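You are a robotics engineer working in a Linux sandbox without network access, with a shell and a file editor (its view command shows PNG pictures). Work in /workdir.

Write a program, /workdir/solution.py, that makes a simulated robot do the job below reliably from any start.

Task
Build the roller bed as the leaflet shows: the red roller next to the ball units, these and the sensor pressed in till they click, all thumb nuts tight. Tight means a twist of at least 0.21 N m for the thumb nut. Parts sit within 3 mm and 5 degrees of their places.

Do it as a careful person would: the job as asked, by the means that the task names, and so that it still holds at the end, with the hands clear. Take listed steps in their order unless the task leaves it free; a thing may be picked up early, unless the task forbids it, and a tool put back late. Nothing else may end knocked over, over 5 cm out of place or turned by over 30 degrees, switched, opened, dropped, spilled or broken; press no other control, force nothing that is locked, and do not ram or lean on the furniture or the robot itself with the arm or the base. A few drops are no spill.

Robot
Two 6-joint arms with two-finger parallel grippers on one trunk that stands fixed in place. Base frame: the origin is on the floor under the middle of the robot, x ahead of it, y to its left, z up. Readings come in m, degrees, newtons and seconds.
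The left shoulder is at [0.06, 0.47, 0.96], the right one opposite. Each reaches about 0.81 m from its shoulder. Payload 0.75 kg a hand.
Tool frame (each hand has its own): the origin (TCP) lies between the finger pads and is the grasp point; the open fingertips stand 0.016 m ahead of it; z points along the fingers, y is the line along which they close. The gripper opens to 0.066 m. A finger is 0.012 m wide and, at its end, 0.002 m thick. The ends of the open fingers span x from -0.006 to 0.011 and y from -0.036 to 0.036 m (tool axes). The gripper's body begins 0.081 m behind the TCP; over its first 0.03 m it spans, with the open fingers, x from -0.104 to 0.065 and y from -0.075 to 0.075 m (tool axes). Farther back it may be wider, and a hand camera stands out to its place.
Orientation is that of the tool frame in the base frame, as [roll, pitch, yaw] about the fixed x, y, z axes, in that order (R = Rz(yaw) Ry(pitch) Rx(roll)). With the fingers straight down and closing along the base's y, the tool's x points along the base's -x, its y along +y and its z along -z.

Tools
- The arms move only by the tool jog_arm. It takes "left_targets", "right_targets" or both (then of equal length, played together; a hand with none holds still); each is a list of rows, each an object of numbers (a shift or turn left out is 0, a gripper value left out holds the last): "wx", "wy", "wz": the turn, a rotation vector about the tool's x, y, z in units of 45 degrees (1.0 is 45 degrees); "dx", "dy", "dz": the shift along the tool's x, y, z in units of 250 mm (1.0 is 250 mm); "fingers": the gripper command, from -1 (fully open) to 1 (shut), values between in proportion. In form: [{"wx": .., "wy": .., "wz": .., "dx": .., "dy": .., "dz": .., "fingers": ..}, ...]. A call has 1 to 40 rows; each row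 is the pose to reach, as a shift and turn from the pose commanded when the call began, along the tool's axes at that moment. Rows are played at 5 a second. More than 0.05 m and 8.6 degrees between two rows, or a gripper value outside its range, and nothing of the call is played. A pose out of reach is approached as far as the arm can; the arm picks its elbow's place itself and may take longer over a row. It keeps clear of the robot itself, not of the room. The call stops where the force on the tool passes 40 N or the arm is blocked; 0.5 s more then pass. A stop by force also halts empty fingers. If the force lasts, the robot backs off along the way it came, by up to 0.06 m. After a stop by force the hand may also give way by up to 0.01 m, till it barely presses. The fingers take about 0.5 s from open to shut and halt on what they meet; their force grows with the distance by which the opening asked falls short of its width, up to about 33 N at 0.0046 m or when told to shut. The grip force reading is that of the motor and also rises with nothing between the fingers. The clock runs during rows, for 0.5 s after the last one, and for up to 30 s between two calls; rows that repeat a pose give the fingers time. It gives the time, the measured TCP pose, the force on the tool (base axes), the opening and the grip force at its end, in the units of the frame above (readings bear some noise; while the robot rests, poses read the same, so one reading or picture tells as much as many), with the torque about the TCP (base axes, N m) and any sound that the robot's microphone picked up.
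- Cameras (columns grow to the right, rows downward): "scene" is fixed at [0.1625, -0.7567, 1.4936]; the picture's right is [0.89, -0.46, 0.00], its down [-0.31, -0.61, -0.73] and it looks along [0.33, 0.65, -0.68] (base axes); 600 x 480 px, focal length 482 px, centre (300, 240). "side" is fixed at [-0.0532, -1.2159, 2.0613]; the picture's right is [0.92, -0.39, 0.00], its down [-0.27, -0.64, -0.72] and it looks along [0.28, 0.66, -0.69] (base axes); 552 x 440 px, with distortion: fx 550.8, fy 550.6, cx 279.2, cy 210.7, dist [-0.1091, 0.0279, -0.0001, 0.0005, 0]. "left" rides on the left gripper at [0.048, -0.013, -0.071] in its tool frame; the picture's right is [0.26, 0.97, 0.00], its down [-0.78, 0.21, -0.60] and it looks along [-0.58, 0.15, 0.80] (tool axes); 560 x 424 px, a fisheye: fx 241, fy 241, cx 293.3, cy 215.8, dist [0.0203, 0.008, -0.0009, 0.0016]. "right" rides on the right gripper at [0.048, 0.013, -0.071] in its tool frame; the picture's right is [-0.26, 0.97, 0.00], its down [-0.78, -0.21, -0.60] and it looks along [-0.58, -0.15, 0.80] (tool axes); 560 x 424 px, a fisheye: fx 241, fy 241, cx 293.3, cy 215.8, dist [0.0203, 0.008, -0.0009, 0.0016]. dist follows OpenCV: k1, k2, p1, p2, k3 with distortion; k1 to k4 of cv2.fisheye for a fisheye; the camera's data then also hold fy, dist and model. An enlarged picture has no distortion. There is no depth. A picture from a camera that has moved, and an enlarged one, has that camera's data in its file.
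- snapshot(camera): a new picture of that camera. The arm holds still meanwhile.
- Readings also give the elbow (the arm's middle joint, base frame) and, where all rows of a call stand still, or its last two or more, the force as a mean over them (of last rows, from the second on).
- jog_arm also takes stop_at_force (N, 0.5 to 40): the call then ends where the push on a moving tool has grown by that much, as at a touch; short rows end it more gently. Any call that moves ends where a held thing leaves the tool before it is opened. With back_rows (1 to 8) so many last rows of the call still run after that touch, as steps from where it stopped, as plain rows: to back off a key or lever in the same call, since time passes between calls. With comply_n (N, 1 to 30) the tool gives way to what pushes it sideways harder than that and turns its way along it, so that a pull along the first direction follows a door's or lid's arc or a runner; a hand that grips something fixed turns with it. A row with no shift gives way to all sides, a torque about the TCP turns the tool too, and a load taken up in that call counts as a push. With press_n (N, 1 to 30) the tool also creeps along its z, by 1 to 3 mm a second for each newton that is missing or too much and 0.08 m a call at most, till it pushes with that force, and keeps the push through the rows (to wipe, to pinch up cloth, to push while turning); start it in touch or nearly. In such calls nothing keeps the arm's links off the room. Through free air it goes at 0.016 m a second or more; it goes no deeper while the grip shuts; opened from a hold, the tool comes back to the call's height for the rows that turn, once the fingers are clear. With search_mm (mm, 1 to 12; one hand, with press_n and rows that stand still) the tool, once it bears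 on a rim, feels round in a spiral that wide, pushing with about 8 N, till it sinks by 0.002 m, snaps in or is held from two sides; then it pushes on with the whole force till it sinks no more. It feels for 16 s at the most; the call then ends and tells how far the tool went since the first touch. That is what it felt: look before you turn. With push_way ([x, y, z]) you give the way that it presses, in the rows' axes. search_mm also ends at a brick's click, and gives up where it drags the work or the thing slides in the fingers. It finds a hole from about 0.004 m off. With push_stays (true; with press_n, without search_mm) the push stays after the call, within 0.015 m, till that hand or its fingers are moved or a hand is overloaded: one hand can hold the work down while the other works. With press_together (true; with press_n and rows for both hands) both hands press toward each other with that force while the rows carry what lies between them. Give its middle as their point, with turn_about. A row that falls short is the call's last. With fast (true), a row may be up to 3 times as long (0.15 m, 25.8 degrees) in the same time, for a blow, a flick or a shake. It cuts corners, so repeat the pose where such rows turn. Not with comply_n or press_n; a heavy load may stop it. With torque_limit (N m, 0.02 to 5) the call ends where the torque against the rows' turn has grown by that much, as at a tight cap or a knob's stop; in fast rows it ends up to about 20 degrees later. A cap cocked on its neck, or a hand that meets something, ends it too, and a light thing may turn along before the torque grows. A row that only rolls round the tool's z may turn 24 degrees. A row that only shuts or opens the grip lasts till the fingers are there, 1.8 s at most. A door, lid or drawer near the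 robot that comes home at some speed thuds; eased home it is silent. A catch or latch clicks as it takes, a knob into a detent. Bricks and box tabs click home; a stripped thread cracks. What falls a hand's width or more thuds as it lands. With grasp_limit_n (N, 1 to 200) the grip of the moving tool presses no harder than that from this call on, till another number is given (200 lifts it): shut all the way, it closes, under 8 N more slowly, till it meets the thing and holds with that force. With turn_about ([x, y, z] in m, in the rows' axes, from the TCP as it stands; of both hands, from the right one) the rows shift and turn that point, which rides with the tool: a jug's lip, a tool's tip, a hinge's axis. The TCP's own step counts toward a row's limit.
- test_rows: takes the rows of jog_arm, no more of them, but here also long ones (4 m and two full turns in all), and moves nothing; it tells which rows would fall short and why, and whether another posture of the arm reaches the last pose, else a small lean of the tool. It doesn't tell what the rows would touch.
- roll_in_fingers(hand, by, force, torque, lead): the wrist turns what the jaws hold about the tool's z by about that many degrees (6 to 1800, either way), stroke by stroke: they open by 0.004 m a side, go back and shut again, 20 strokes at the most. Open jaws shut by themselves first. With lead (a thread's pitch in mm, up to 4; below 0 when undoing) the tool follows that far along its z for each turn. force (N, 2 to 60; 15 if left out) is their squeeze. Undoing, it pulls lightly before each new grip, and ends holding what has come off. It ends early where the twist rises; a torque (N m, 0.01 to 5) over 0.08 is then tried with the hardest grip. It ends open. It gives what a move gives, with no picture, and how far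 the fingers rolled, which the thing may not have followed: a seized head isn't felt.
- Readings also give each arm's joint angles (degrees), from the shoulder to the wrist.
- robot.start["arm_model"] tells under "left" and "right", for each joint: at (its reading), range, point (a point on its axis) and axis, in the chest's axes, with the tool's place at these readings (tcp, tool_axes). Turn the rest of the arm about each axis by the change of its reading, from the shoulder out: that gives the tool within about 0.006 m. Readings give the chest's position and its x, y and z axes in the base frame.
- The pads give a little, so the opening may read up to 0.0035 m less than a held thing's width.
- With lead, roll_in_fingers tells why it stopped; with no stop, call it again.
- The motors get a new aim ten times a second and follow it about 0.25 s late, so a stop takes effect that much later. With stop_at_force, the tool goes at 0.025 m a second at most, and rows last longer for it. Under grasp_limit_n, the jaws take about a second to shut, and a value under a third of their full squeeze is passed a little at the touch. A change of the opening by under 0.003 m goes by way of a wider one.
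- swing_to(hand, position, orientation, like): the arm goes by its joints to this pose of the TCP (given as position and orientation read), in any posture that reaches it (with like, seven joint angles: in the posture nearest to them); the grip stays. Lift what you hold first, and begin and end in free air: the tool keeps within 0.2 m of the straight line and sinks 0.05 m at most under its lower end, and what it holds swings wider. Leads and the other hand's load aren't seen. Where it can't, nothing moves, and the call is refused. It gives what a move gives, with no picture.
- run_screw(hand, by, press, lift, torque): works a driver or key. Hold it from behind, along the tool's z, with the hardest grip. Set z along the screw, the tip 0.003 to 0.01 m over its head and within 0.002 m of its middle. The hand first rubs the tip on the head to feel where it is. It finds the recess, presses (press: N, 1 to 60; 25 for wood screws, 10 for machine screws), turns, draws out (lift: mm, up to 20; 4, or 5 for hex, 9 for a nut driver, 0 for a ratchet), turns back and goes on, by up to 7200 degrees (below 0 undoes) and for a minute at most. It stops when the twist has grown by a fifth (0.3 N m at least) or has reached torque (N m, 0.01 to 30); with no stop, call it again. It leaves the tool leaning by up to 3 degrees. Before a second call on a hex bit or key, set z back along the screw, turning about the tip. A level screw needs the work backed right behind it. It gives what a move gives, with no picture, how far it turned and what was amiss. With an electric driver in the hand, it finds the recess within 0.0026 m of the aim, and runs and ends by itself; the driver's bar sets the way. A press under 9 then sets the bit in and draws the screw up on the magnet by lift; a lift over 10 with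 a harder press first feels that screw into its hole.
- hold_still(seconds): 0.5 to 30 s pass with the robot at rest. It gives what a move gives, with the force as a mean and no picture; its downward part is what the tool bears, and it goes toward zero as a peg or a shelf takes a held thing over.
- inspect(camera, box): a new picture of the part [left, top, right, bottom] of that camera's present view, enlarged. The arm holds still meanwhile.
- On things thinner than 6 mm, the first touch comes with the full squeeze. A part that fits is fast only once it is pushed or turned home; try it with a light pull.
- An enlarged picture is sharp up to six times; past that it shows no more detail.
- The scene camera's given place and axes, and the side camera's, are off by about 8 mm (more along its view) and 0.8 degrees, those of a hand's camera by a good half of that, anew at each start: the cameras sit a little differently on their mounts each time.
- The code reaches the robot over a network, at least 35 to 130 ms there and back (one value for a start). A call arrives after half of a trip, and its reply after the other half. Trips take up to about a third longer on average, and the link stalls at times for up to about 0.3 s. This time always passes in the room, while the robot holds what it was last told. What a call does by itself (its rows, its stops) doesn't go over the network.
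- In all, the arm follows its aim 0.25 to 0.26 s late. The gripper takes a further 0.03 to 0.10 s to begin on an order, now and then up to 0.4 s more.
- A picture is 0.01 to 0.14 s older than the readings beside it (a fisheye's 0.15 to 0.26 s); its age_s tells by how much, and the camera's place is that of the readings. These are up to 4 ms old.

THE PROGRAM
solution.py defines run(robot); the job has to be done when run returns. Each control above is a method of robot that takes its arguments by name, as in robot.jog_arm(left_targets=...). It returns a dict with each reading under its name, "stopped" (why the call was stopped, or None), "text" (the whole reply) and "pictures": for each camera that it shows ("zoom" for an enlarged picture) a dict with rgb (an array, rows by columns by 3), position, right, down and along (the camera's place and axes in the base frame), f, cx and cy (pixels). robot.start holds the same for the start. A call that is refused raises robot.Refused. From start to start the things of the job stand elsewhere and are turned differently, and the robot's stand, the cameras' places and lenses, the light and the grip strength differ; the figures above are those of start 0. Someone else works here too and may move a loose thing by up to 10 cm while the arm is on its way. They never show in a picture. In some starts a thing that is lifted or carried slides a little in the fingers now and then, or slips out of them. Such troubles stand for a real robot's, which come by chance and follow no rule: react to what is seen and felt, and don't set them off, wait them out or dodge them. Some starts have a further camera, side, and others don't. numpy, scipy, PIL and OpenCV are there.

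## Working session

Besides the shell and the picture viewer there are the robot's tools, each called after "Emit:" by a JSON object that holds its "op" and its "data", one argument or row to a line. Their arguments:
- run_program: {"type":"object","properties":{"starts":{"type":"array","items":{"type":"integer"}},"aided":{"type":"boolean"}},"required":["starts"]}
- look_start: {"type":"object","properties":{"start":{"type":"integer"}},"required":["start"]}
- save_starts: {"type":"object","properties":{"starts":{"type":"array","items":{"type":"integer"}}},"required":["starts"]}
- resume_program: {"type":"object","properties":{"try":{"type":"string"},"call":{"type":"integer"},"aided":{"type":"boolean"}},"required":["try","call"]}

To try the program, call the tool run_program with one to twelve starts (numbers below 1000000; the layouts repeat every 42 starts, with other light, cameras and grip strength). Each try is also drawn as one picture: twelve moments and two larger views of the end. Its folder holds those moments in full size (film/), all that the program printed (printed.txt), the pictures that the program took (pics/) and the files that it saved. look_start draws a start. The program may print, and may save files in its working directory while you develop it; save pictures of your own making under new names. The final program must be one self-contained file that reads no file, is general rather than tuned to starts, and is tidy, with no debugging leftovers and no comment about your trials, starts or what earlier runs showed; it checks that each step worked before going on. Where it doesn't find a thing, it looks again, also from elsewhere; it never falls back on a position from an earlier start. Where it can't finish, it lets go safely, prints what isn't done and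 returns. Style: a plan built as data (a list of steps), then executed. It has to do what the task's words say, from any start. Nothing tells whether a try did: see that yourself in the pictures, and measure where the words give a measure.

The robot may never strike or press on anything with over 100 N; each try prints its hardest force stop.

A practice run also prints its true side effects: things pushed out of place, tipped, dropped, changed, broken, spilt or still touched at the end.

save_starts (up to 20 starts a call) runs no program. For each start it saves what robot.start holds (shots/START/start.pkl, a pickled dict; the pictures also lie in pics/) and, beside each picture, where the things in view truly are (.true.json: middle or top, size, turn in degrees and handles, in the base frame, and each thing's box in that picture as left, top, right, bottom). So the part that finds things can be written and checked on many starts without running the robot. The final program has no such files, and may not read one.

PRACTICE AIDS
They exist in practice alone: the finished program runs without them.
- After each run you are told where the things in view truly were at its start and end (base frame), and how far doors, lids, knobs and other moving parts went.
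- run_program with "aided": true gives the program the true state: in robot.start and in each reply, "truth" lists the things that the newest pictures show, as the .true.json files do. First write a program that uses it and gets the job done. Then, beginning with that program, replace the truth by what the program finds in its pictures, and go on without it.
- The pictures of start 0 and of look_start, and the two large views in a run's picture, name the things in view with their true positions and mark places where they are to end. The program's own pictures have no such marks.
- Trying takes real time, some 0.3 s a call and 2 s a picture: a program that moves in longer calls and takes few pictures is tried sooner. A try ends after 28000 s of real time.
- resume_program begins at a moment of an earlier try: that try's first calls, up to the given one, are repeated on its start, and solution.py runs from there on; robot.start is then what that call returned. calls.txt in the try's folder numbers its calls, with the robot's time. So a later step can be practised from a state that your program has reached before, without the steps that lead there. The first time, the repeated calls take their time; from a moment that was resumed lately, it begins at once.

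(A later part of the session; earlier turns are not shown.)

Emit:
{"op": "run_program", "data": {
  "starts": [30,31,32,33,34,35,36,37,38,39,40,41]
}}

```text
start 30: the program ran to its end; ended at 2242 s after 1120 calls; force stops 0; side effects: none; picture: runs/032_start30/film.png
truly, at the start (base frame, m): steel roller middle [0.391, 0.413, 0.759], turned -126.0 degrees; steel roller middle [0.427, 0.315, 0.761], turned -82.0 degrees; steel roller middle [0.303, 0.239, 0.756], turned 177.0 degrees; steel roller middle [0.447, 0.166, 0.761], turned -82.0 degrees; brake roller middle [0.434, 0.265, 0.761], turned -82.0 degrees; guide rail middle [0.279, -0.207, 0.747], turned 84.0 degrees; guide rail middle [0.364, -0.109, 0.747], turned -90.0 degrees; ball unit middle [0.495, -0.288, 0.752], turned 168.0 degrees; ball unit middle [0.609, -0.399, 0.755], turned 93.0 degrees; pallet sensor middle [0.442, -0.425, 0.758], turned -86.0 degrees; thumb nut middle [0.359, -0.314, 0.752], turned -115.0 degrees; thumb nut middle [0.403, -0.419, 0.764], turned 7.0 degrees; thumb nut middle [0.318, -0.442, 0.749], turned 134.0 degrees; thumb nut middle [0.375, -0.478, 0.764], turned 86.0 degrees; roller rest middle [0.434, 0.265, 0.745], turned -82.0 degrees; nut board middle [0.408, -0.428, 0.748], turned -86.0 degrees
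truly, at the end (base frame, m): steel roller middle [0.474, 0.044, 0.778], turned -90.0 degrees; steel roller middle [0.476, -0.007, 0.778], turned -90.0 degrees; steel roller middle [0.475, -0.059, 0.778], turned 90.0 degrees; steel roller middle [0.475, -0.112, 0.778], turned 90.0 degrees; brake roller middle [0.476, -0.164, 0.778], turned 90.0 degrees; guide rail middle [0.548, -0.08, 0.792], turned 90.0 degrees; guide rail middle [0.403, -0.08, 0.792], turned -90.0 degrees; ball unit middle [0.511, -0.22, 0.779], turned -87.0 degrees; ball unit middle [0.439, -0.22, 0.779], turned 108.0 degrees; pallet sensor middle [0.475, -0.22, 0.777], turned -63.0 degrees; thumb nut middle [0.547, 0.07, 0.807], turned 137.0 degrees; thumb nut middle [0.547, -0.23, 0.807], turned -20.0 degrees; thumb nut middle [0.403, 0.07, 0.807], turned -13.0 degrees; thumb nut middle [0.403, -0.23, 0.807], turned 75.0 degrees; nut board middle [0.408, -0.428, 0.748], turned -86.0 degrees; roller rest middle [0.434, 0.265, 0.745], turned -82.0 degrees
press in the sensor: the ball unit has been moved
The roller bed is built.

start 31: the program ran to its end; ended at 3065 s after 1478 calls; force stops 0; side effects: none; picture: runs/032_start31/film.png
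truly, at the start (base frame, m): steel roller middle [0.631, 0.355, 0.756], turned 128.0 degrees; steel roller middle [0.394, 0.298, 0.761], turned -84.0 degrees; steel roller middle [0.405, 0.199, 0.761], turned -84.0 degrees; steel roller middle [0.446, 0.124, 0.76], turned -105.0 degrees; brake roller middle [0.4, 0.248, 0.761], turned -84.0 degrees; guide rail middle [0.274, 0.068, 0.747], turned 83.0 degrees; guide rail middle [0.361, -0.125, 0.747], turned -93.0 degrees; ball unit middle [0.421, -0.271, 0.755], turned -105.0 degrees; ball unit middle [0.542, -0.475, 0.76], turned -90.0 degrees; pallet sensor middle [0.541, -0.415, 0.758], turned -90.0 degrees; thumb nut middle [0.351, -0.34, 0.749], turned -163.0 degrees; thumb nut middle [0.417, -0.393, 0.749], turned 26.0 degrees; thumb nut middle [0.299, -0.462, 0.749], turned -152.0 degrees; thumb nut middle [0.47, -0.506, 0.764], turned 129.0 degrees; roller rest middle [0.4, 0.248, 0.745], turned -84.0 degrees
truly, at the end (base frame, m): steel roller middle [0.475, 0.044, 0.778], turned 90.0 degrees; steel roller middle [0.475, -0.008, 0.778], turned 90.0 degrees; steel roller middle [0.476, -0.06, 0.778], turned 90.0 degrees; steel roller middle [0.475, -0.112, 0.778], turned -90.0 degrees; brake roller middle [0.475, -0.164, 0.778], turned -90.0 degrees; guide rail middle [0.547, -0.08, 0.792], turned 90.0 degrees; guide rail middle [0.403, -0.08, 0.792], turned -90.0 degrees; ball unit middle [0.511, -0.22, 0.779], turned -16.0 degrees; ball unit middle [0.439, -0.22, 0.779], turned -151.0 degrees; pallet sensor middle [0.475, -0.22, 0.777], turned -67.0 degrees; thumb nut middle [0.547, 0.07, 0.807], turned 1.0 degrees; thumb nut middle [0.547, -0.23, 0.807], turned 10.0 degrees; thumb nut middle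 [0.403, 0.07, 0.807], turned 67.0 degrees; thumb nut middle [0.403, -0.23, 0.807], turned 121.0 degrees; nut board middle [0.506, -0.415, 0.748], turned -90.0 degrees; roller rest middle [0.401, 0.246, 0.745], turned -84.0 degrees
press in the near ball unit: stopped in row 9 (right hand): the held thing left the tool; the commanded pose is now the measured one
press in the near ball unit: the right hand finds no free way
press in the near ball unit: the ball unit does not go in
The roller bed is built.

start 32: the program ran to its end; ended at 2124 s after 1093 calls; force stops 0; side effects: none; picture: runs/032_start32/film.png
truly, at the start (base frame, m): steel roller middle [0.553, 0.519, 0.756], turned -108.0 degrees; steel roller middle [0.571, 0.372, 0.761], turned -73.0 degrees; steel roller middle [0.601, 0.276, 0.761], turned -73.0 degrees; steel roller middle [0.574, 0.172, 0.756], turned -80.0 degrees; brake roller middle [0.586, 0.324, 0.761], turned -73.0 degrees; guide rail middle [0.327, 0.159, 0.747], turned 81.0 degrees; guide rail middle [0.402, -0.043, 0.747], turned -88.0 degrees; ball unit middle [0.607, -0.287, 0.76], turned -109.0 degrees; ball unit middle [0.555, -0.482, 0.755], turned 178.0 degrees; pallet sensor middle [0.588, -0.344, 0.758], turned -109.0 degrees; thumb nut middle [0.574, -0.232, 0.764], turned -127.0 degrees; thumb nut middle [0.523, -0.342, 0.764], turned -142.0 degrees; thumb nut middle [0.356, -0.395, 0.749], turned -110.0 degrees; thumb nut middle [0.411, -0.492, 0.749], turned -118.0 degrees; nut board middle [0.555, -0.333, 0.748], turned -109.0 degrees
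truly, at the end (base frame, m): steel roller middle [0.526, 0.094, 0.778], turned -90.0 degrees; steel roller middle [0.525, 0.042, 0.778], turned -90.0 degrees; steel roller middle [0.525, -0.01, 0.778], turned -90.0 degrees; steel roller middle [0.526, -0.062, 0.778], turned -90.0 degrees; brake roller middle [0.526, -0.114, 0.778], turned -90.0 degrees; guide rail middle [0.598, -0.03, 0.792], turned 90.0 degrees; guide rail middle [0.453, -0.03, 0.792], turned -90.0 degrees; ball unit middle [0.561, -0.17, 0.779], turned -94.0 degrees; ball unit middle [0.489, -0.17, 0.779], turned -155.0 degrees; pallet sensor middle [0.525, -0.17, 0.777], turned -93.0 degrees; thumb nut middle [0.597, 0.12, 0.807], turned -79.0 degrees; thumb nut middle [0.597, -0.18, 0.807], turned -165.0 degrees; thumb nut middle [0.453, 0.12, 0.807], turned 47.0 degrees; thumb nut middle [0.453, -0.18, 0.807], turned -124.0 degrees; nut board middle [0.555, -0.333, 0.748], turned -109.0 degrees; roller rest middle [0.586, 0.324, 0.745], turned -73.0 degrees
press in the near ball unit: the ball unit is not under the hand
The roller bed is built.

start 33: the program ran to its end; ended at 2160 s after 1117 calls; force stops 0; side effects: none; picture: runs/032_start33/film.png
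truly, at the start (base frame, m): steel roller middle [0.466, 0.4, 0.761], turned -91.0 degrees; steel roller middle [0.465, 0.35, 0.761], turned -91.0 degrees; steel roller middle [0.463, 0.25, 0.761], turned -91.0 degrees; steel roller middle [0.462, 0.2, 0.761], turned -91.0 degrees; brake roller middle [0.464, 0.3, 0.761], turned -91.0 degrees; guide rail middle [0.303, 0.027, 0.747], turned -91.0 degrees; guide rail middle [0.391, -0.053, 0.747], turned -89.0 degrees; ball unit middle [0.578, -0.329, 0.76], turned -71.0 degrees; ball unit middle [0.617, -0.442, 0.76], turned -71.0 degrees; pallet sensor middle [0.598, -0.385, 0.758], turned -71.0 degrees; thumb nut middle [0.349, -0.281, 0.749], turned -171.0 degrees; thumb nut middle [0.349, -0.326, 0.749], turned -173.0 degrees; thumb nut middle [0.574, -0.452, 0.764], turned 170.0 degrees; thumb nut middle [0.615, -0.512, 0.749], turned -106.0 degrees; roller rest middle [0.464, 0.3, 0.745], turned -91.0 degrees
truly, at the end (base frame, m): steel roller middle [0.525, 0.094, 0.778], turned -90.0 degrees; steel roller middle [0.525, 0.042, 0.778], turned -90.0 degrees; steel roller middle [0.525, -0.01, 0.778], turned 90.0 degrees; steel roller middle [0.526, -0.061, 0.778], turned -90.0 degrees; brake roller middle [0.525, -0.114, 0.778], turned -90.0 degrees; guide rail middle [0.597, -0.03, 0.792], turned -90.0 degrees; guide rail middle [0.454, -0.03, 0.792], turned -90.0 degrees; ball unit middle [0.561, -0.17, 0.779], turned -64.0 degrees; ball unit middle [0.489, -0.17, 0.779], turned -49.0 degrees; pallet sensor middle [0.525, -0.17, 0.777], turned -49.0 degrees; thumb nut middle [0.597, 0.12, 0.807], turned -130.0 degrees; thumb nut middle [0.453, 0.12, 0.807], turned -30.0 degrees; thumb nut middle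 [0.597, -0.18, 0.807], turned 164.0 degrees; thumb nut middle [0.453, -0.18, 0.807], turned -46.0 degrees; roller rest middle [0.464, 0.301, 0.745], turned -91.0 degrees; nut board middle [0.565, -0.397, 0.748], turned -71.0 degrees
The roller bed is built.

start 34: the program ran to its end; ended at 2200 s after 1172 calls; force stops 0; side effects: none; picture: runs/032_start34/film.png
truly, at the start (base frame, m): steel roller middle [0.396, 0.508, 0.756], turned 163.0 degrees; steel roller middle [0.612, 0.387, 0.761], turned -114.0 degrees; steel roller middle [0.571, 0.296, 0.761], turned -114.0 degrees; steel roller middle [0.55, 0.25, 0.761], turned -114.0 degrees; brake roller middle [0.591, 0.341, 0.761], turned -114.0 degrees; guide rail middle [0.315, 0.18, 0.747], turned -99.0 degrees; guide rail middle [0.411, 0.025, 0.747], turned -90.0 degrees; ball unit middle [0.632, -0.306, 0.752], turned 27.0 degrees; ball unit middle [0.677, -0.447, 0.755], turned 141.0 degrees; pallet sensor middle [0.575, -0.413, 0.753], turned -102.0 degrees; thumb nut middle [0.385, -0.245, 0.749], turned -8.0 degrees; thumb nut middle [0.501, -0.243, 0.764], turned -109.0 degrees; thumb nut middle [0.42, -0.443, 0.749], turned 34.0 degrees; thumb nut middle [0.473, -0.463, 0.749], turned 124.0 degrees; nut board middle [0.525, -0.28, 0.748], turned -109.0 degrees
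truly, at the end (base frame, m): steel roller middle [0.526, 0.144, 0.778], turned 90.0 degrees; steel roller middle [0.526, 0.092, 0.778], turned -90.0 degrees; steel roller middle [0.526, 0.04, 0.778], turned -90.0 degrees; steel roller middle [0.525, -0.012, 0.778], turned -90.0 degrees; brake roller middle [0.525, -0.064, 0.778], turned -90.0 degrees; guide rail middle [0.597, 0.02, 0.792], turned -90.0 degrees; guide rail middle [0.454, 0.019, 0.792], turned -90.0 degrees; ball unit middle [0.561, -0.12, 0.779], turned 147.0 degrees; ball unit middle [0.489, -0.12, 0.779], turned -121.0 degrees; pallet sensor middle [0.525, -0.12, 0.777], turned -65.0 degrees; thumb nut middle [0.597, -0.13, 0.807], turned -150.0 degrees; thumb nut middle [0.597, 0.17, 0.807], turned -99.0 degrees; thumb nut middle [0.453, 0.17, 0.807], turned 63.0 degrees; thumb nut middle [0.453, -0.13, 0.807], turned 127.0 degrees; nut board middle [0.525, -0.28, 0.748], turned -109.0 degrees; roller rest middle [0.591, 0.341, 0.745], turned -114.0 degrees
press in the near ball unit: the right hand finds no free way
The roller bed is built.

start 35: the program ran to its end; ended at 884 s after 404 calls; force stops 0; side effects: none; picture: runs/032_start35/film.png
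truly, at the start (base frame, m): steel roller middle [0.523, 0.407, 0.756], turned 88.0 degrees; steel roller middle [0.429, 0.311, 0.761], turned -99.0 degrees; steel roller middle [0.413, 0.212, 0.761], turned -99.0 degrees; steel roller middle [0.424, 0.085, 0.762], turned 137.0 degrees; brake roller middle [0.343, 0.276, 0.76], turned 81.0 degrees; guide rail middle [0.22, -0.02, 0.747], turned -95.0 degrees; guide rail middle [0.289, 0.032, 0.747], turned -87.0 degrees; ball unit middle [0.522, -0.32, 0.755], turned 8.0 degrees; ball unit middle [0.395, -0.545, 0.752], turned 70.0 degrees; pallet sensor middle [0.42, -0.4, 0.758], turned -90.0 degrees; thumb nut middle [0.29, -0.302, 0.749], turned -105.0 degrees; thumb nut middle [0.363, -0.342, 0.764], turned 131.0 degrees; thumb nut middle [0.3, -0.415, 0.749], turned -158.0 degrees; thumb nut middle [0.292, -0.545, 0.749], turned 150.0 degrees; roller rest middle [0.421, 0.262, 0.745], turned -99.0 degrees; nut board middle [0.385, -0.4, 0.748], turned -90.0 degrees
truly, at the end (base frame, m): steel roller middle [0.523, 0.407, 0.756], turned 88.0 degrees; steel roller middle [0.429, 0.311, 0.761], turned -99.0 degrees; steel roller middle [0.413, 0.213, 0.761], turned -99.0 degrees; steel roller middle [0.291, 0.435, 0.756], turned -90.0 degrees; brake roller middle [0.55, 0.206, 0.756], turned 6.0 degrees; guide rail middle [0.22, -0.02, 0.747], turned -95.0 degrees; guide rail middle [0.289, 0.032, 0.747], turned -87.0 degrees; ball unit middle [0.461, -0.22, 0.779], turned 15.0 degrees; ball unit middle [0.389, -0.22, 0.779], turned -124.0 degrees; pallet sensor middle [0.425, -0.22, 0.777], turned -60.0 degrees; thumb nut middle [0.29, -0.302, 0.749], turned -105.0 degrees; thumb nut middle [0.363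, -0.342, 0.764], turned 131.0 degrees; thumb nut middle [0.3, -0.415, 0.749], turned -158.0 degrees; thumb nut middle [0.292, -0.545, 0.749], turned 150.0 degrees; nut board middle [0.385, -0.4, 0.748], turned -90.0 degrees; roller rest middle [0.421, 0.262, 0.745], turned -99.0 degrees
lay in the red roller: the left hand finds no free way
lay in the red roller: the left hand finds no free way
lay in the red roller: the left hand finds no free way
lay in the red roller: the left hand finds no free way
lay in the red roller: the left hand finds no free way
lay in the red roller: the left hand finds no free way
lay in the red roller: the left hand finds no free way
lay in the red roller: the left hand finds no free way
lay in the red roller: the left hand finds no free way
lay in the red roller: the left hand finds no free way
Not done: lay in the red roller; lay in steel roller 1; lay in steel roller 2; lay in steel roller 3; lay in steel roller 4; put on the far guide rail; put on the near guide rail; tighten the far left thumb nut; tighten the far right thumb nut; tighten the near left thumb nut; tighten the near right thumb nut

start 36: the program ran to its end; ended at 2539 s after 1332 calls; force stops 0; side effects: none; picture: runs/032_start36/film.png
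truly, at the start (base frame, m): steel roller middle [0.369, 0.341, 0.761], turned -82.0 degrees; steel roller middle [0.376, 0.292, 0.761], turned -82.0 degrees; steel roller middle [0.389, 0.193, 0.761], turned -82.0 degrees; steel roller middle [0.503, 0.054, 0.761], turned 155.0 degrees; brake roller middle [0.382, 0.242, 0.761], turned -82.0 degrees; guide rail middle [0.269, -0.148, 0.747], turned -88.0 degrees; guide rail middle [0.342, -0.088, 0.747], turned -83.0 degrees; ball unit middle [0.433, -0.338, 0.755], turned 171.0 degrees; ball unit middle [0.512, -0.559, 0.76], turned -102.0 degrees; pallet sensor middle [0.525, -0.5, 0.758], turned -102.0 degrees; thumb nut middle [0.362, -0.291, 0.749], turned -115.0 degrees; thumb nut middle [0.47, -0.485, 0.764], turned -53.0 degrees; thumb nut middle [0.373, -0.5, 0.749], turned -91.0 degrees; thumb nut middle [0.313, -0.555, 0.749], turned -109.0 degrees; roller rest middle [0.382, 0.242, 0.745], turned -82.0 degrees
truly, at the end (base frame, m): steel roller middle [0.475, -0.058, 0.778], turned 90.0 degrees; steel roller middle [0.475, -0.11, 0.778], turned -90.0 degrees; steel roller middle [0.475, -0.162, 0.778], turned -90.0 degrees; steel roller middle [0.475, -0.006, 0.778], turned -90.0 degrees; brake roller middle [0.475, -0.214, 0.778], turned -90.0 degrees; guide rail middle [0.548, -0.13, 0.792], turned -90.0 degrees; guide rail middle [0.403, -0.129, 0.792], turned -90.0 degrees; ball unit middle [0.511, -0.27, 0.779], turned -161.0 degrees; ball unit middle [0.439, -0.27, 0.779], turned -66.0 degrees; pallet sensor middle [0.475, -0.27, 0.777], turned -66.0 degrees; thumb nut middle [0.403, -0.28, 0.807], turned -8.0 degrees; thumb nut middle [0.547, 0.02, 0.807], turned -142.0 degrees; thumb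 nut middle [0.547, -0.28, 0.807], turned 50.0 degrees; thumb nut middle [0.403, 0.02, 0.807], turned 158.0 degrees; nut board middle [0.491, -0.492, 0.748], turned -102.0 degrees; roller rest middle [0.382, 0.245, 0.745], turned -82.0 degrees
lay in the red roller: the red roller has left the fingers
lay in the red roller: the right hand finds no free way
tighten the far left thumb nut: the right hand finds no free way
The roller bed is built.

start 37: the program ran to its end; ended at 2474 s after 1409 calls; force stops 0; side effects: none; picture: runs/032_start37/film.png
truly, at the start (base frame, m): steel roller middle [0.561, 0.469, 0.759], turned 26.0 degrees; steel roller middle [0.574, 0.36, 0.761], turned -97.0 degrees; steel roller middle [0.562, 0.261, 0.761], turned -97.0 degrees; steel roller middle [0.555, 0.211, 0.761], turned -97.0 degrees; brake roller middle [0.431, 0.284, 0.756], turned 3.0 degrees; guide rail middle [0.357, -0.082, 0.747], turned -82.0 degrees; guide rail middle [0.432, -0.031, 0.747], turned -85.0 degrees; ball unit middle [0.68, -0.267, 0.755], turned -16.0 degrees; ball unit middle [0.738, -0.35, 0.755], turned -144.0 degrees; pallet sensor middle [0.57, -0.35, 0.758], turned -90.0 degrees; thumb nut middle [0.545, -0.235, 0.754], turned 177.0 degrees; thumb nut middle [0.496, -0.285, 0.764], turned 80.0 degrees; thumb nut middle [0.472, -0.386, 0.764], turned -108.0 degrees; thumb nut middle [0.527, -0.423, 0.764], turned 73.0 degrees; nut board middle [0.535, -0.35, 0.748], turned -90.0 degrees
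truly, at the end (base frame, m): steel roller middle [0.576, 0.095, 0.778], turned 90.0 degrees; steel roller middle [0.575, 0.042, 0.778], turned -90.0 degrees; steel roller middle [0.576, -0.009, 0.778], turned -90.0 degrees; steel roller middle [0.574, -0.062, 0.778], turned -90.0 degrees; brake roller middle [0.575, -0.114, 0.778], turned -90.0 degrees; guide rail middle [0.647, -0.029, 0.792], turned -90.0 degrees; guide rail middle [0.504, -0.03, 0.792], turned -90.0 degrees; ball unit middle [0.611, -0.17, 0.779], turned -16.0 degrees; ball unit middle [0.539, -0.17, 0.779], turned -157.0 degrees; pallet sensor middle [0.575, -0.17, 0.777], turned -72.0 degrees; thumb nut middle [0.647, 0.12, 0.807], turned 161.0 degrees; thumb nut middle [0.647, -0.18, 0.807], turned 114.0 degrees; thumb nut middle [0.503, 0.12, 0.807], turned -101.0 degrees; thumb nut middle [0.503, -0.18, 0.807], turned 51.0 degrees; nut board middle [0.535, -0.35, 0.748], turned -90.0 degrees; roller rest middle [0.568, 0.31, 0.745], turned -97.0 degrees
tighten the far left thumb nut: stopped in row 10 (right hand): the held thing left the tool; the commanded pose is now the measured one
The roller bed is built.

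start 38: the program ran to its end; ended at 2646 s after 1417 calls; force stops 0; side effects: none; picture: runs/032_start38/film.png
truly, at the start (base frame, m): steel roller middle [0.641, 0.451, 0.756], turned -123.0 degrees; steel roller middle [0.599, 0.341, 0.761], turned -72.0 degrees; steel roller middle [0.425, 0.236, 0.756], turned -2.0 degrees; steel roller middle [0.645, 0.198, 0.761], turned -72.0 degrees; brake roller middle [0.614, 0.293, 0.761], turned -72.0 degrees; guide rail middle [0.369, -0.141, 0.747], turned -92.0 degrees; guide rail middle [0.443, -0.053, 0.747], turned -88.0 degrees; ball unit middle [0.648, -0.292, 0.755], turned 175.0 degrees; ball unit middle [0.682, -0.491, 0.755], turned -59.0 degrees; pallet sensor middle [0.57, -0.35, 0.758], turned -90.0 degrees; thumb nut middle [0.502, -0.22, 0.749], turned 81.0 degrees; thumb nut middle [0.418, -0.344, 0.749], turned 50.0 degrees; thumb nut middle [0.415, -0.392, 0.749], turned 151.0 degrees; thumb nut middle [0.453, -0.437, 0.752], turned -160.0 degrees; nut board middle [0.535, -0.35, 0.748], turned -90.0 degrees
truly, at the end (base frame, m): steel roller middle [0.576, 0.094, 0.778], turned -90.0 degrees; steel roller middle [0.575, 0.042, 0.778], turned -90.0 degrees; steel roller middle [0.576, -0.01, 0.778], turned -90.0 degrees; steel roller middle [0.576, -0.062, 0.778], turned -90.0 degrees; brake roller middle [0.574, -0.114, 0.778], turned -90.0 degrees; guide rail middle [0.647, -0.03, 0.792], turned -90.0 degrees; guide rail middle [0.503, -0.03, 0.792], turned -90.0 degrees; ball unit middle [0.611, -0.17, 0.78], turned -178.0 degrees; ball unit middle [0.539, -0.17, 0.779], turned -38.0 degrees; pallet sensor middle [0.575, -0.17, 0.777], turned -75.0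 degrees; thumb nut middle [0.647, 0.12, 0.807], turned 75.0 degrees; thumb nut middle [0.647, -0.18, 0.807], turned -62.0 degrees; thumb nut middle [0.503, 0.12, 0.807], turned -124.0 degrees; thumb nut middle [0.503, -0.18, 0.807], turned -96.0 degrees; nut board middle [0.535, -0.35, 0.748], turned -90.0 degrees
The roller bed is built.

start 39: the program ran to its end; ended at 2460 s after 1336 calls; force stops 0; side effects: none; picture: runs/032_start39/film.png
truly, at the start (base frame, m): steel roller middle [0.536, 0.356, 0.761], turned -88.0 degrees; steel roller middle [0.401, 0.301, 0.756], turned -164.0 degrees; steel roller middle [0.541, 0.206, 0.761], turned -88.0 degrees; steel roller middle [0.543, 0.156, 0.761], turned -88.0 degrees; brake roller middle [0.539, 0.256, 0.761], turned -88.0 degrees; guide rail middle [0.373, -0.042, 0.747], turned 82.0 degrees; guide rail middle [0.452, -0.065, 0.747], turned -86.0 degrees; ball unit middle [0.683, -0.281, 0.755], turned -89.0 degrees; ball unit middle [0.626, -0.557, 0.755], turned 81.0 degrees; pallet sensor middle [0.674, -0.381, 0.753], turned 179.0 degrees; thumb nut middle [0.564, -0.283, 0.754], turned 159.0 degrees; thumb nut middle [0.547, -0.418, 0.764], turned -138.0 degrees; thumb nut middle [0.467, -0.416, 0.764], turned -105.0 degrees; thumb nut middle [0.488, -0.525, 0.749], turned -137.0 degrees; nut board middle [0.508, -0.399, 0.748], turned -105.0 degrees; roller rest middle [0.539, 0.256, 0.745], turned -88.0 degrees
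truly, at the end (base frame, m): steel roller middle [0.575, 0.044, 0.778], turned 90.0 degrees; steel roller middle [0.575, -0.008, 0.778], turned 90.0 degrees; steel roller middle [0.575, -0.06, 0.778], turned -90.0 degrees; steel roller middle [0.576, -0.112, 0.778], turned -90.0 degrees; brake roller middle [0.575, -0.164, 0.778], turned -90.0 degrees; guide rail middle [0.647, -0.081, 0.792], turned 90.0 degrees; guide rail middle [0.504, -0.08, 0.792], turned -90.0 degrees; ball unit middle [0.611, -0.22, 0.779], turned -96.0 degrees; ball unit middle [0.539, -0.22, 0.779], turned 111.0 degrees; pallet sensor middle [0.575, -0.22, 0.777], turned -159.0 degrees; thumb nut middle [0.647, 0.07, 0.807], turned 32.0 degrees; thumb nut middle [0.647, -0.23, 0.807], turned -117.0 degrees; thumb nut middle [0.503, 0.07, 0.807], turned -27.0 degrees; thumb nut middle [0.503, -0.23, 0.807], turned -57.0 degrees; nut board middle [0.508, -0.399, 0.748], turned -105.0 degrees; roller rest middle [0.539, 0.257, 0.745], turned -88.0 degrees
The roller bed is built.

start 40: the program ran to its end; ended at 2071 s after 1073 calls; force stops 0; side effects: none; picture: runs/032_start40/film.png
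truly, at the start (base frame, m): steel roller middle [0.395, 0.356, 0.756], turned 127.0 degrees; steel roller middle [0.583, 0.336, 0.761], turned -126.0 degrees; steel roller middle [0.315, 0.189, 0.756], turned 165.0 degrees; steel roller middle [0.494, 0.215, 0.761], turned -126.0 degrees; brake roller middle [0.553, 0.296, 0.761], turned -126.0 degrees; guide rail middle [0.268, -0.094, 0.747], turned -91.0 degrees; guide rail middle [0.328, -0.197, 0.747], turned -94.0 degrees; ball unit middle [0.613, -0.307, 0.755], turned -15.0 degrees; ball unit middle [0.459, -0.536, 0.752], turned -174.0 degrees; pallet sensor middle [0.628, -0.357, 0.753], turned -141.0 degrees; thumb nut middle [0.438, -0.268, 0.751], turned 13.0 degrees; thumb nut middle [0.4, -0.373, 0.764], turned -90.0 degrees; thumb nut middle [0.422, -0.462, 0.764], turned -41.0 degrees; thumb nut middle [0.4, -0.53, 0.749], turned 55.0 degrees; nut board middle [0.435, -0.4, 0.748], turned -90.0 degrees; roller rest middle [0.553, 0.296, 0.745], turned -126.0 degrees
truly, at the end (base frame, m): steel roller middle [0.475, 0.044, 0.778], turned 90.0 degrees; steel roller middle [0.476, -0.008, 0.778], turned -90.0 degrees; steel roller middle [0.475, -0.06, 0.778], turned 90.0 degrees; steel roller middle [0.475, -0.112, 0.778], turned -90.0 degrees; brake roller middle [0.476, -0.164, 0.778], turned -90.0 degrees; guide rail middle [0.547, -0.081, 0.792], turned -90.0 degrees; guide rail middle [0.403, -0.08, 0.792], turned -90.0 degrees; ball unit middle [0.511, -0.22, 0.779], turned -8.0 degrees; ball unit middle [0.439, -0.22, 0.779], turned 48.0 degrees; pallet sensor middle [0.475, -0.22, 0.777], turned -134.0 degrees; thumb nut middle [0.547, 0.07, 0.807], turned 95.0 degrees; thumb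 nut middle [0.547, -0.23, 0.807], turned -121.0 degrees; thumb nut middle [0.403, 0.07, 0.807], turned 63.0 degrees; thumb nut middle [0.403, -0.23, 0.807], turned 73.0 degrees; nut board middle [0.435, -0.4, 0.748], turned -90.0 degrees; roller rest middle [0.553, 0.296, 0.745], turned -126.0 degrees
tighten the near right thumb nut: the thumb nut is not under the hand
The roller bed is built.

start 41: the program ran to its end; ended at 1961 s after 1040 calls; force stops 0; side effects: none; picture: runs/032_start41/film.png
truly, at the start (base frame, m): steel roller middle [0.527, 0.599, 0.756], turned -105.0 degrees; steel roller middle [0.46, 0.424, 0.761], turned -106.0 degrees; steel roller middle [0.298, 0.283, 0.756], turned -13.0 degrees; steel roller middle [0.441, 0.215, 0.756], turned 90.0 degrees; brake roller middle [0.446, 0.377, 0.761], turned -106.0 degrees; guide rail middle [0.273, -0.025, 0.747], turned -96.0 degrees; guide rail middle [0.335, 0.02, 0.747], turned -90.0 degrees; ball unit middle [0.564, -0.258, 0.76], turned -98.0 degrees; ball unit middle [0.548, -0.377, 0.76], turned -98.0 degrees; pallet sensor middle [0.556, -0.318, 0.758], turned -98.0 degrees; thumb nut middle [0.3, -0.223, 0.749], turned -92.0 degrees; thumb nut middle [0.432, -0.33, 0.749], turned -3.0 degrees; thumb nut middle [0.287, -0.362, 0.749], turned 71.0 degrees; thumb nut middle [0.357, -0.443, 0.749], turned -135.0 degrees; roller rest middle [0.446, 0.376, 0.745], turned -106.0 degrees; nut board middle [0.521, -0.313, 0.748], turned -98.0 degrees
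truly, at the end (base frame, m): steel roller middle [0.474, 0.144, 0.778], turned -90.0 degrees; steel roller middle [0.474, 0.092, 0.778], turned -90.0 degrees; steel roller middle [0.476, 0.04, 0.778], turned 90.0 degrees; steel roller middle [0.475, -0.012, 0.778], turned -90.0 degrees; brake roller middle [0.476, -0.064, 0.778], turned 90.0 degrees; guide rail middle [0.547, 0.02, 0.792], turned -90.0 degrees; guide rail middle [0.403, 0.021, 0.792], turned -90.0 degrees; ball unit middle [0.511, -0.12, 0.779], turned -98.0 degrees; ball unit middle [0.439, -0.12, 0.779], turned -83.0 degrees; pallet sensor middle [0.475, -0.12, 0.777], turned -75.0 degrees; thumb nut middle [0.547, 0.17, 0.807], turned -92.0 degrees; thumb nut middle [0.547, -0.13, 0.807], turned -5.0 degrees; thumb nut middle [0.403, 0.17, 0.807], turned -137.0 degrees; thumb nut middle [0.403, -0.13, 0.807], turned -144.0 degrees; roller rest middle [0.446, 0.377, 0.745], turned -106.0 degrees; nut board middle [0.521, -0.313, 0.748], turned -98.0 degrees
The roller bed is built.
```

```bash
cd /workdir && ls && ls runs | tail -20 && wc -l src/* solution.py && cat runs/032_start35/printed.txt | tail -40
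```

```text
__pycache__
build.sh
dev.py
exp
lg
lib.py
ml
mock.py
mont.py
pics
py
rng
runs
sc.py
shots
show.py
solution.py
src
start0
strip.py
tab.py
tmp
028_start351
028_start352
028_start354
028_start362
028_start363
029_start23
030_start23
031_start23
032_start30
032_start31
032_start32
032_start33
032_start34
032_start35
032_start36
032_start37
032_start38
032_start39
032_start40
032_start41
   106 src/a_base.py
   334 src/b_vision.py
   317 src/c_arm.py
   202 src/d_shapes.py
    90 src/e_calib.py
   195 src/f_cell.py
   435 src/g_sight.py
   238 src/h_plan.py
   521 src/i_skills.py
    64 src/j_main.py
  2456 solution.py
  4958 total
lay in the red roller: the left hand finds no free way
lay in the red roller: the left hand finds no free way
lay in the red roller: the left hand finds no free way
lay in the red roller: the left hand finds no free way
lay in the red roller: the left hand finds no free way
lay in the red roller: the left hand finds no free way
lay in the red roller: the left hand finds no free way
lay in the red roller: the left hand finds no free way
lay in the red roller: the left hand finds no free way
lay in the red roller: the left hand finds no free way
Not done: lay in the red roller; lay in steel roller 1; lay in steel roller 2; lay in steel roller 3; lay in steel roller 4; put on the far guide rail; put on the near guide rail; tighten the far left thumb nut; tighten the far right thumb nut; tighten the near left thumb nut; tighten the near right thumb nut
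```

```bash
cd /workdir && cat src/f_cell.py
```

```text
# ---------------------------------------------------------------- the work cell: what is where, and moving about in it

WRIST_REACH = 0.598
# Where along the frame (mm), from how far (m), and aside, slant and roll (degrees).
CALIBRATION_VIEWS = [(60, 0.3, 0, 20, 0), (120, 0.22, -50, 45, -20), (100, 0.22, 45, 45, 35), (120, 0.22, 0, 60, 0),
                     (120, 0.22, 0, 25, -60), (120, 0.24, -20, 30, -130), (100, 0.24, 0, 25, 60),
                     (120, 0.24, 20, 30, 130)]


def leaning(azimuth, lean):
    """Fingers down, then leant so that they point along the azimuth; the jaws stay level."""
    return rot_z(azimuth) @ rot_y(-lean) @ DOWN


def pinch(point, turn):
    return pose(point - turn @ PAD, turn)


def within_reach(arm, T):
    """T, drawn toward the shoulder as far as the arm's length demands."""
    wrist = T[:3, 3] - T[:3, 2] * WRIST_TO_TCP - arm.shoulder
    return shifted(T, level(wrist) * min(0.0, np.sqrt(max(WRIST_REACH ** 2 - wrist[2] ** 2, 0)) - norm(wrist[:2])))


def viewpoint(arm, point, distance, azimuth, slant, roll, above):
    """The tool pose that shows a point so far above the picture's middle, seen at a slant from the vertical."""
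    sight = rot_z(azimuth) @ rot_y(-slant) @ -UP
    own = arm.mount[:3, :3] @ rot_x(above) @ UP
    turn = axes_from(sight, rot_z(azimuth)[:, 1]) @ rot_z(roll) @ axes_from(own, (0, 1.0, 0)).T
    return pose(point - sight * distance - turn @ arm.mount[:3, 3], turn)


def home(arm):
    return pose(arm.shoulder + (0.25, arm.side * 0.06, 0.06), DOWN)


class Cell:
    def __init__(self, robot):
        self.robot = robot
        self.left, self.right = self.arms = [Arm(robot, hand) for hand in HANDS]
        self.calibration = Calibration(self.arms)
        self.things = []
        self.held = {}

    @property
    def frame(self):
        return self.calibration.frame

    def on_frame(self, x, y, z):
        return apply(self.frame, np.array([x, y, z]) * MM)

    def other(self, arm):
        return self.right if arm is self.left else self.left

    def standing(self, but=()):
        """Everything that is not in a hand."""
        carried = [thing for thing, _ in self.held.values()]
        return [Thing(FRAME, self.frame)] + [t for t in self.things if t not in carried and t not in but]

    def screens(self, thing=None):
        """What may hide a thing, or the frame, in a picture."""
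        for arm, (carried, in_hand) in self.held.items():
            carried.pose = arm.tool @ in_hand
        if thing is None:
            return [(t.kind.shape, t.pose) for t in self.things
                    if t.kind.width and norm(t.middle - self.frame[:3, 3]) < 0.25]
        return [(t.kind.shape, t.pose) for t in self.things + [Thing(FRAME, self.frame)] if t is not thing
                and t.kind not in (LEAFLET, BACKDROP, DECK)
                and norm(t.middle - thing.middle) < t.kind.radius + thing.kind.radius + 0.04]

    def gaps(self, points, but=()):
        """The distances of points from the bench and what stands on it; 3 cm counts as plenty."""
        distances = np.minimum(points[:, 2] - BENCH, 0.03)
        low, high = points.min(0), points.max(0)
        for thing in self.standing(but):
            middle = thing.middle
            if norm(middle - np.clip(middle, low, high)) < thing.kind.radius + 0.03:
                distances = np.minimum(distances, thing.distance(points) - 0.004 * (thing.kind is LEAFLET))
        return distances

    def hand_room(self, T, opening):
        points, berth = hand_points(round(opening / MM))
        return min(0.022, (self.gaps(apply(T, points)) - berth).min())

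    def travel_room(self, arm, q, opening):
        T = arm.forward(q)
        room = self.hand_room(T, opening)
        if arm in self.held:
            thing, in_hand = self.held[arm]
            room = min(room, self.gaps(apply(T @ in_hand, thing.kind.skin)).min())
        return room

    def way_to(self, arm, T, opening):
        """Joint angles along a way to a pose that keeps off everything, by way of higher and nearer places."""
        ends = [arm.tool, T]
        q_ends = [arm.q, arm.joints_for(T)]
        least = [self.travel_room(arm, q, opening) for q in q_ends]
        for rise, back in ((0, 0), (0.04, 0), (0.09, 0), (0.06, 0.08), (0.16, 0.04), (0.12, 0.16), (0.25, 0.2)):
            vias = [arm.solve(within_reach(arm, shifted(E, (-back * (E[0, 3] > 0.4), 0, rise * (E[2, 3] < 1.0)))))
                    for E in ends if rise]
            corners = [q_ends[0]] + [q for q in vias if q is not None] + [q_ends[1]]
            path = []
            for a, b in zip(corners, corners[1:]):
                way = twist_between(arm.forward(a), arm.forward(b))
                n = 1 + int(max(norm(way[:3]) / 0.03, np.abs(b - a).max() / (7 * DEG)))
                path += [a + (b - a) * k / n for k in range(1, n + 1)]

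            def clear(q):
                place = arm.forward(q)[:3, 3]
                wanted = min(0.02, *(room - 2 * MM + 0.2 * norm(place - E[:3, 3]) for room, E in zip(least, ends)))
                return self.travel_room(arm, q, opening) >= wanted
            if all(clear(q) for q in path):
                return path
        raise Trouble(f"the {arm.hand} hand finds no free way")

    def travel(self, arm, T, opening=None, alone=True):
        if alone:
            self.park(self.other(arm))
        arm.anchor()
        path = self.way_to(arm, T, max(arm.opening, opening or 0))
        path.insert(-1, path[-1] + 0.3 * ((path[-2] if len(path) > 1 else arm.q) - path[-1]))
        arm.drift *= 0.5
        move({arm: arm.along(path, opening, rest=2)})
        if norm(arm.miss(T)) > 0.012 or np.abs(arm.q - path[-1]).max() > 20 * DEG:
            arm.anchored = False
            raise Trouble(f"the {arm.hand} arm did not get to where it was sent")

    def park(self, arm):
        if norm(arm.miss(home(arm))) > 0.03:
            self.travel(arm, home(arm), alone=False)

    def nearer_arm(self, point):
        return self.left if point[1] > 0 else self.right

    def arm_at_hand(self, point):
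        return min(self.arms, key=lambda arm: norm(arm.tool[:3, 3] - point) + norm(arm.shoulder - point))

    def face(self, arm, point, distance, aside=0, slant=15, roll=0, above=14):
        """Brings a hand's camera before a point, as near as can be to the view asked for (in degrees)."""
        changes = [(a, s, d) for a in (0, -25, 25, -50, 50) for s in (0, 10, -10, 20, 30, 40) for d in (0, 0.05, 0.12)]
        for a, s, d in sorted(changes, key=lambda c: abs(c[0]) / 20 + abs(c[1]) / 10 + c[2] / 0.04):
            T = viewpoint(arm, point, distance + d, heading(point - arm.shoulder) + (aside + a) * DEG,
                          (slant + s) * DEG, roll * DEG, above * DEG)
            if (arm.strain(T[None])[0] < 1.5 and self.hand_room(T, FULL_OPENING) > 0.02
                    and self.hand_room(shifted(T, -0.04 * UP), FULL_OPENING) > 0.015):
                return self.travel(arm, T, FULL_OPENING)
        raise Trouble(f"the {arm.hand} camera cannot be brought before a place")

    def calibrate(self):
        """Finds the frame, and learns from pictures of it where the hands and their cameras truly are."""
        for arm in self.arms:
            arm.swing(arm.aim(arm.joints_for(home(arm))))
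        set_fingers(self.arms, FULL_OPENING)
        for arm in self.arms:
            view = arm.look()
            view.usable[:] = 1
            self.calibration.sight_fingers(arm, view)
        pictures = [(self.right, self.find_frame(self.right))]
        self.things = [Thing(LEAFLET, pose(self.frame[:3, 3] + (0.09, y, 0))) for y in (-0.2, 0.2)]
        for arm in (self.right, self.left):
            for x, distance, aside, slant, roll in CALIBRATION_VIEWS:
                with contextlib.suppress(Trouble):
                    self.face(arm, self.on_frame(-arm.side * x, -15, 30), distance, -arm.side * aside, slant,
                              -arm.side * roll, 18)
                    pictures.append((arm, self.sight_frame(arm)))
        self.calibration.review(pictures)
        self.things += [Thing(BACKDROP, pose(self.frame[:3, 3])), Thing(DECK, np.eye(4))]
        for arm in self.arms:
            dbg("calibrated", arm.hand, arm.offsets / DEG, self.frame[:3, 3] * 1000, np.round(self.calibration.misfits))
            if sum(sighting[0] is arm for sighting in self.calibration.sightings) < 5:
                raise Trouble(f"the {arm.hand} camera does not show the frame well enough")

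    def find_frame(self, arm):
        for x, y, aside in ((0.52, -0.02, -12), (0.5, -0.15, 10), (0.5, 0.1, -20), (0.42, -0.02, 20)):
            guess = np.array([x, y, BENCH])
            self.face(arm, guess, 0.44, aside, 25, 0, 20)
            view = arm.look()
            poses = [pose(guess, rot_z(a * DEG)) for a in range(-106, -73, 4)]
            fits = [fit_edges([view], FRAME.shape, T, [0.02, 0.02, 0.015, 0.05, 0.05, 0.05], (8, 6, 5, 4, 3, 2))
                    for T in search_edges(view, FRAME.shape, poses, grid(0.16, 0.2, 0.008))[:4]]
            fit = max(fits, key=lambda fit: fit.score)
            dbg("first", fit.score, fit.count, fit.pose[:3, 3] * 1000)
            if fit.score > 0.55 and fit.count > 500:
                self.calibration.begin(fit.pose)
                self.calibration.add(arm, view, fit)
                return view
        raise Trouble("the frame is not to be seen")

    def sight_frame(self, arm, at=None, radius=0.05):
        view = arm.look(at, radius)
        self.calibration.sight_frame(arm, view, self.screens())
        keep(view, "frame", items=[("FRAME", self.frame)])
        return view
```

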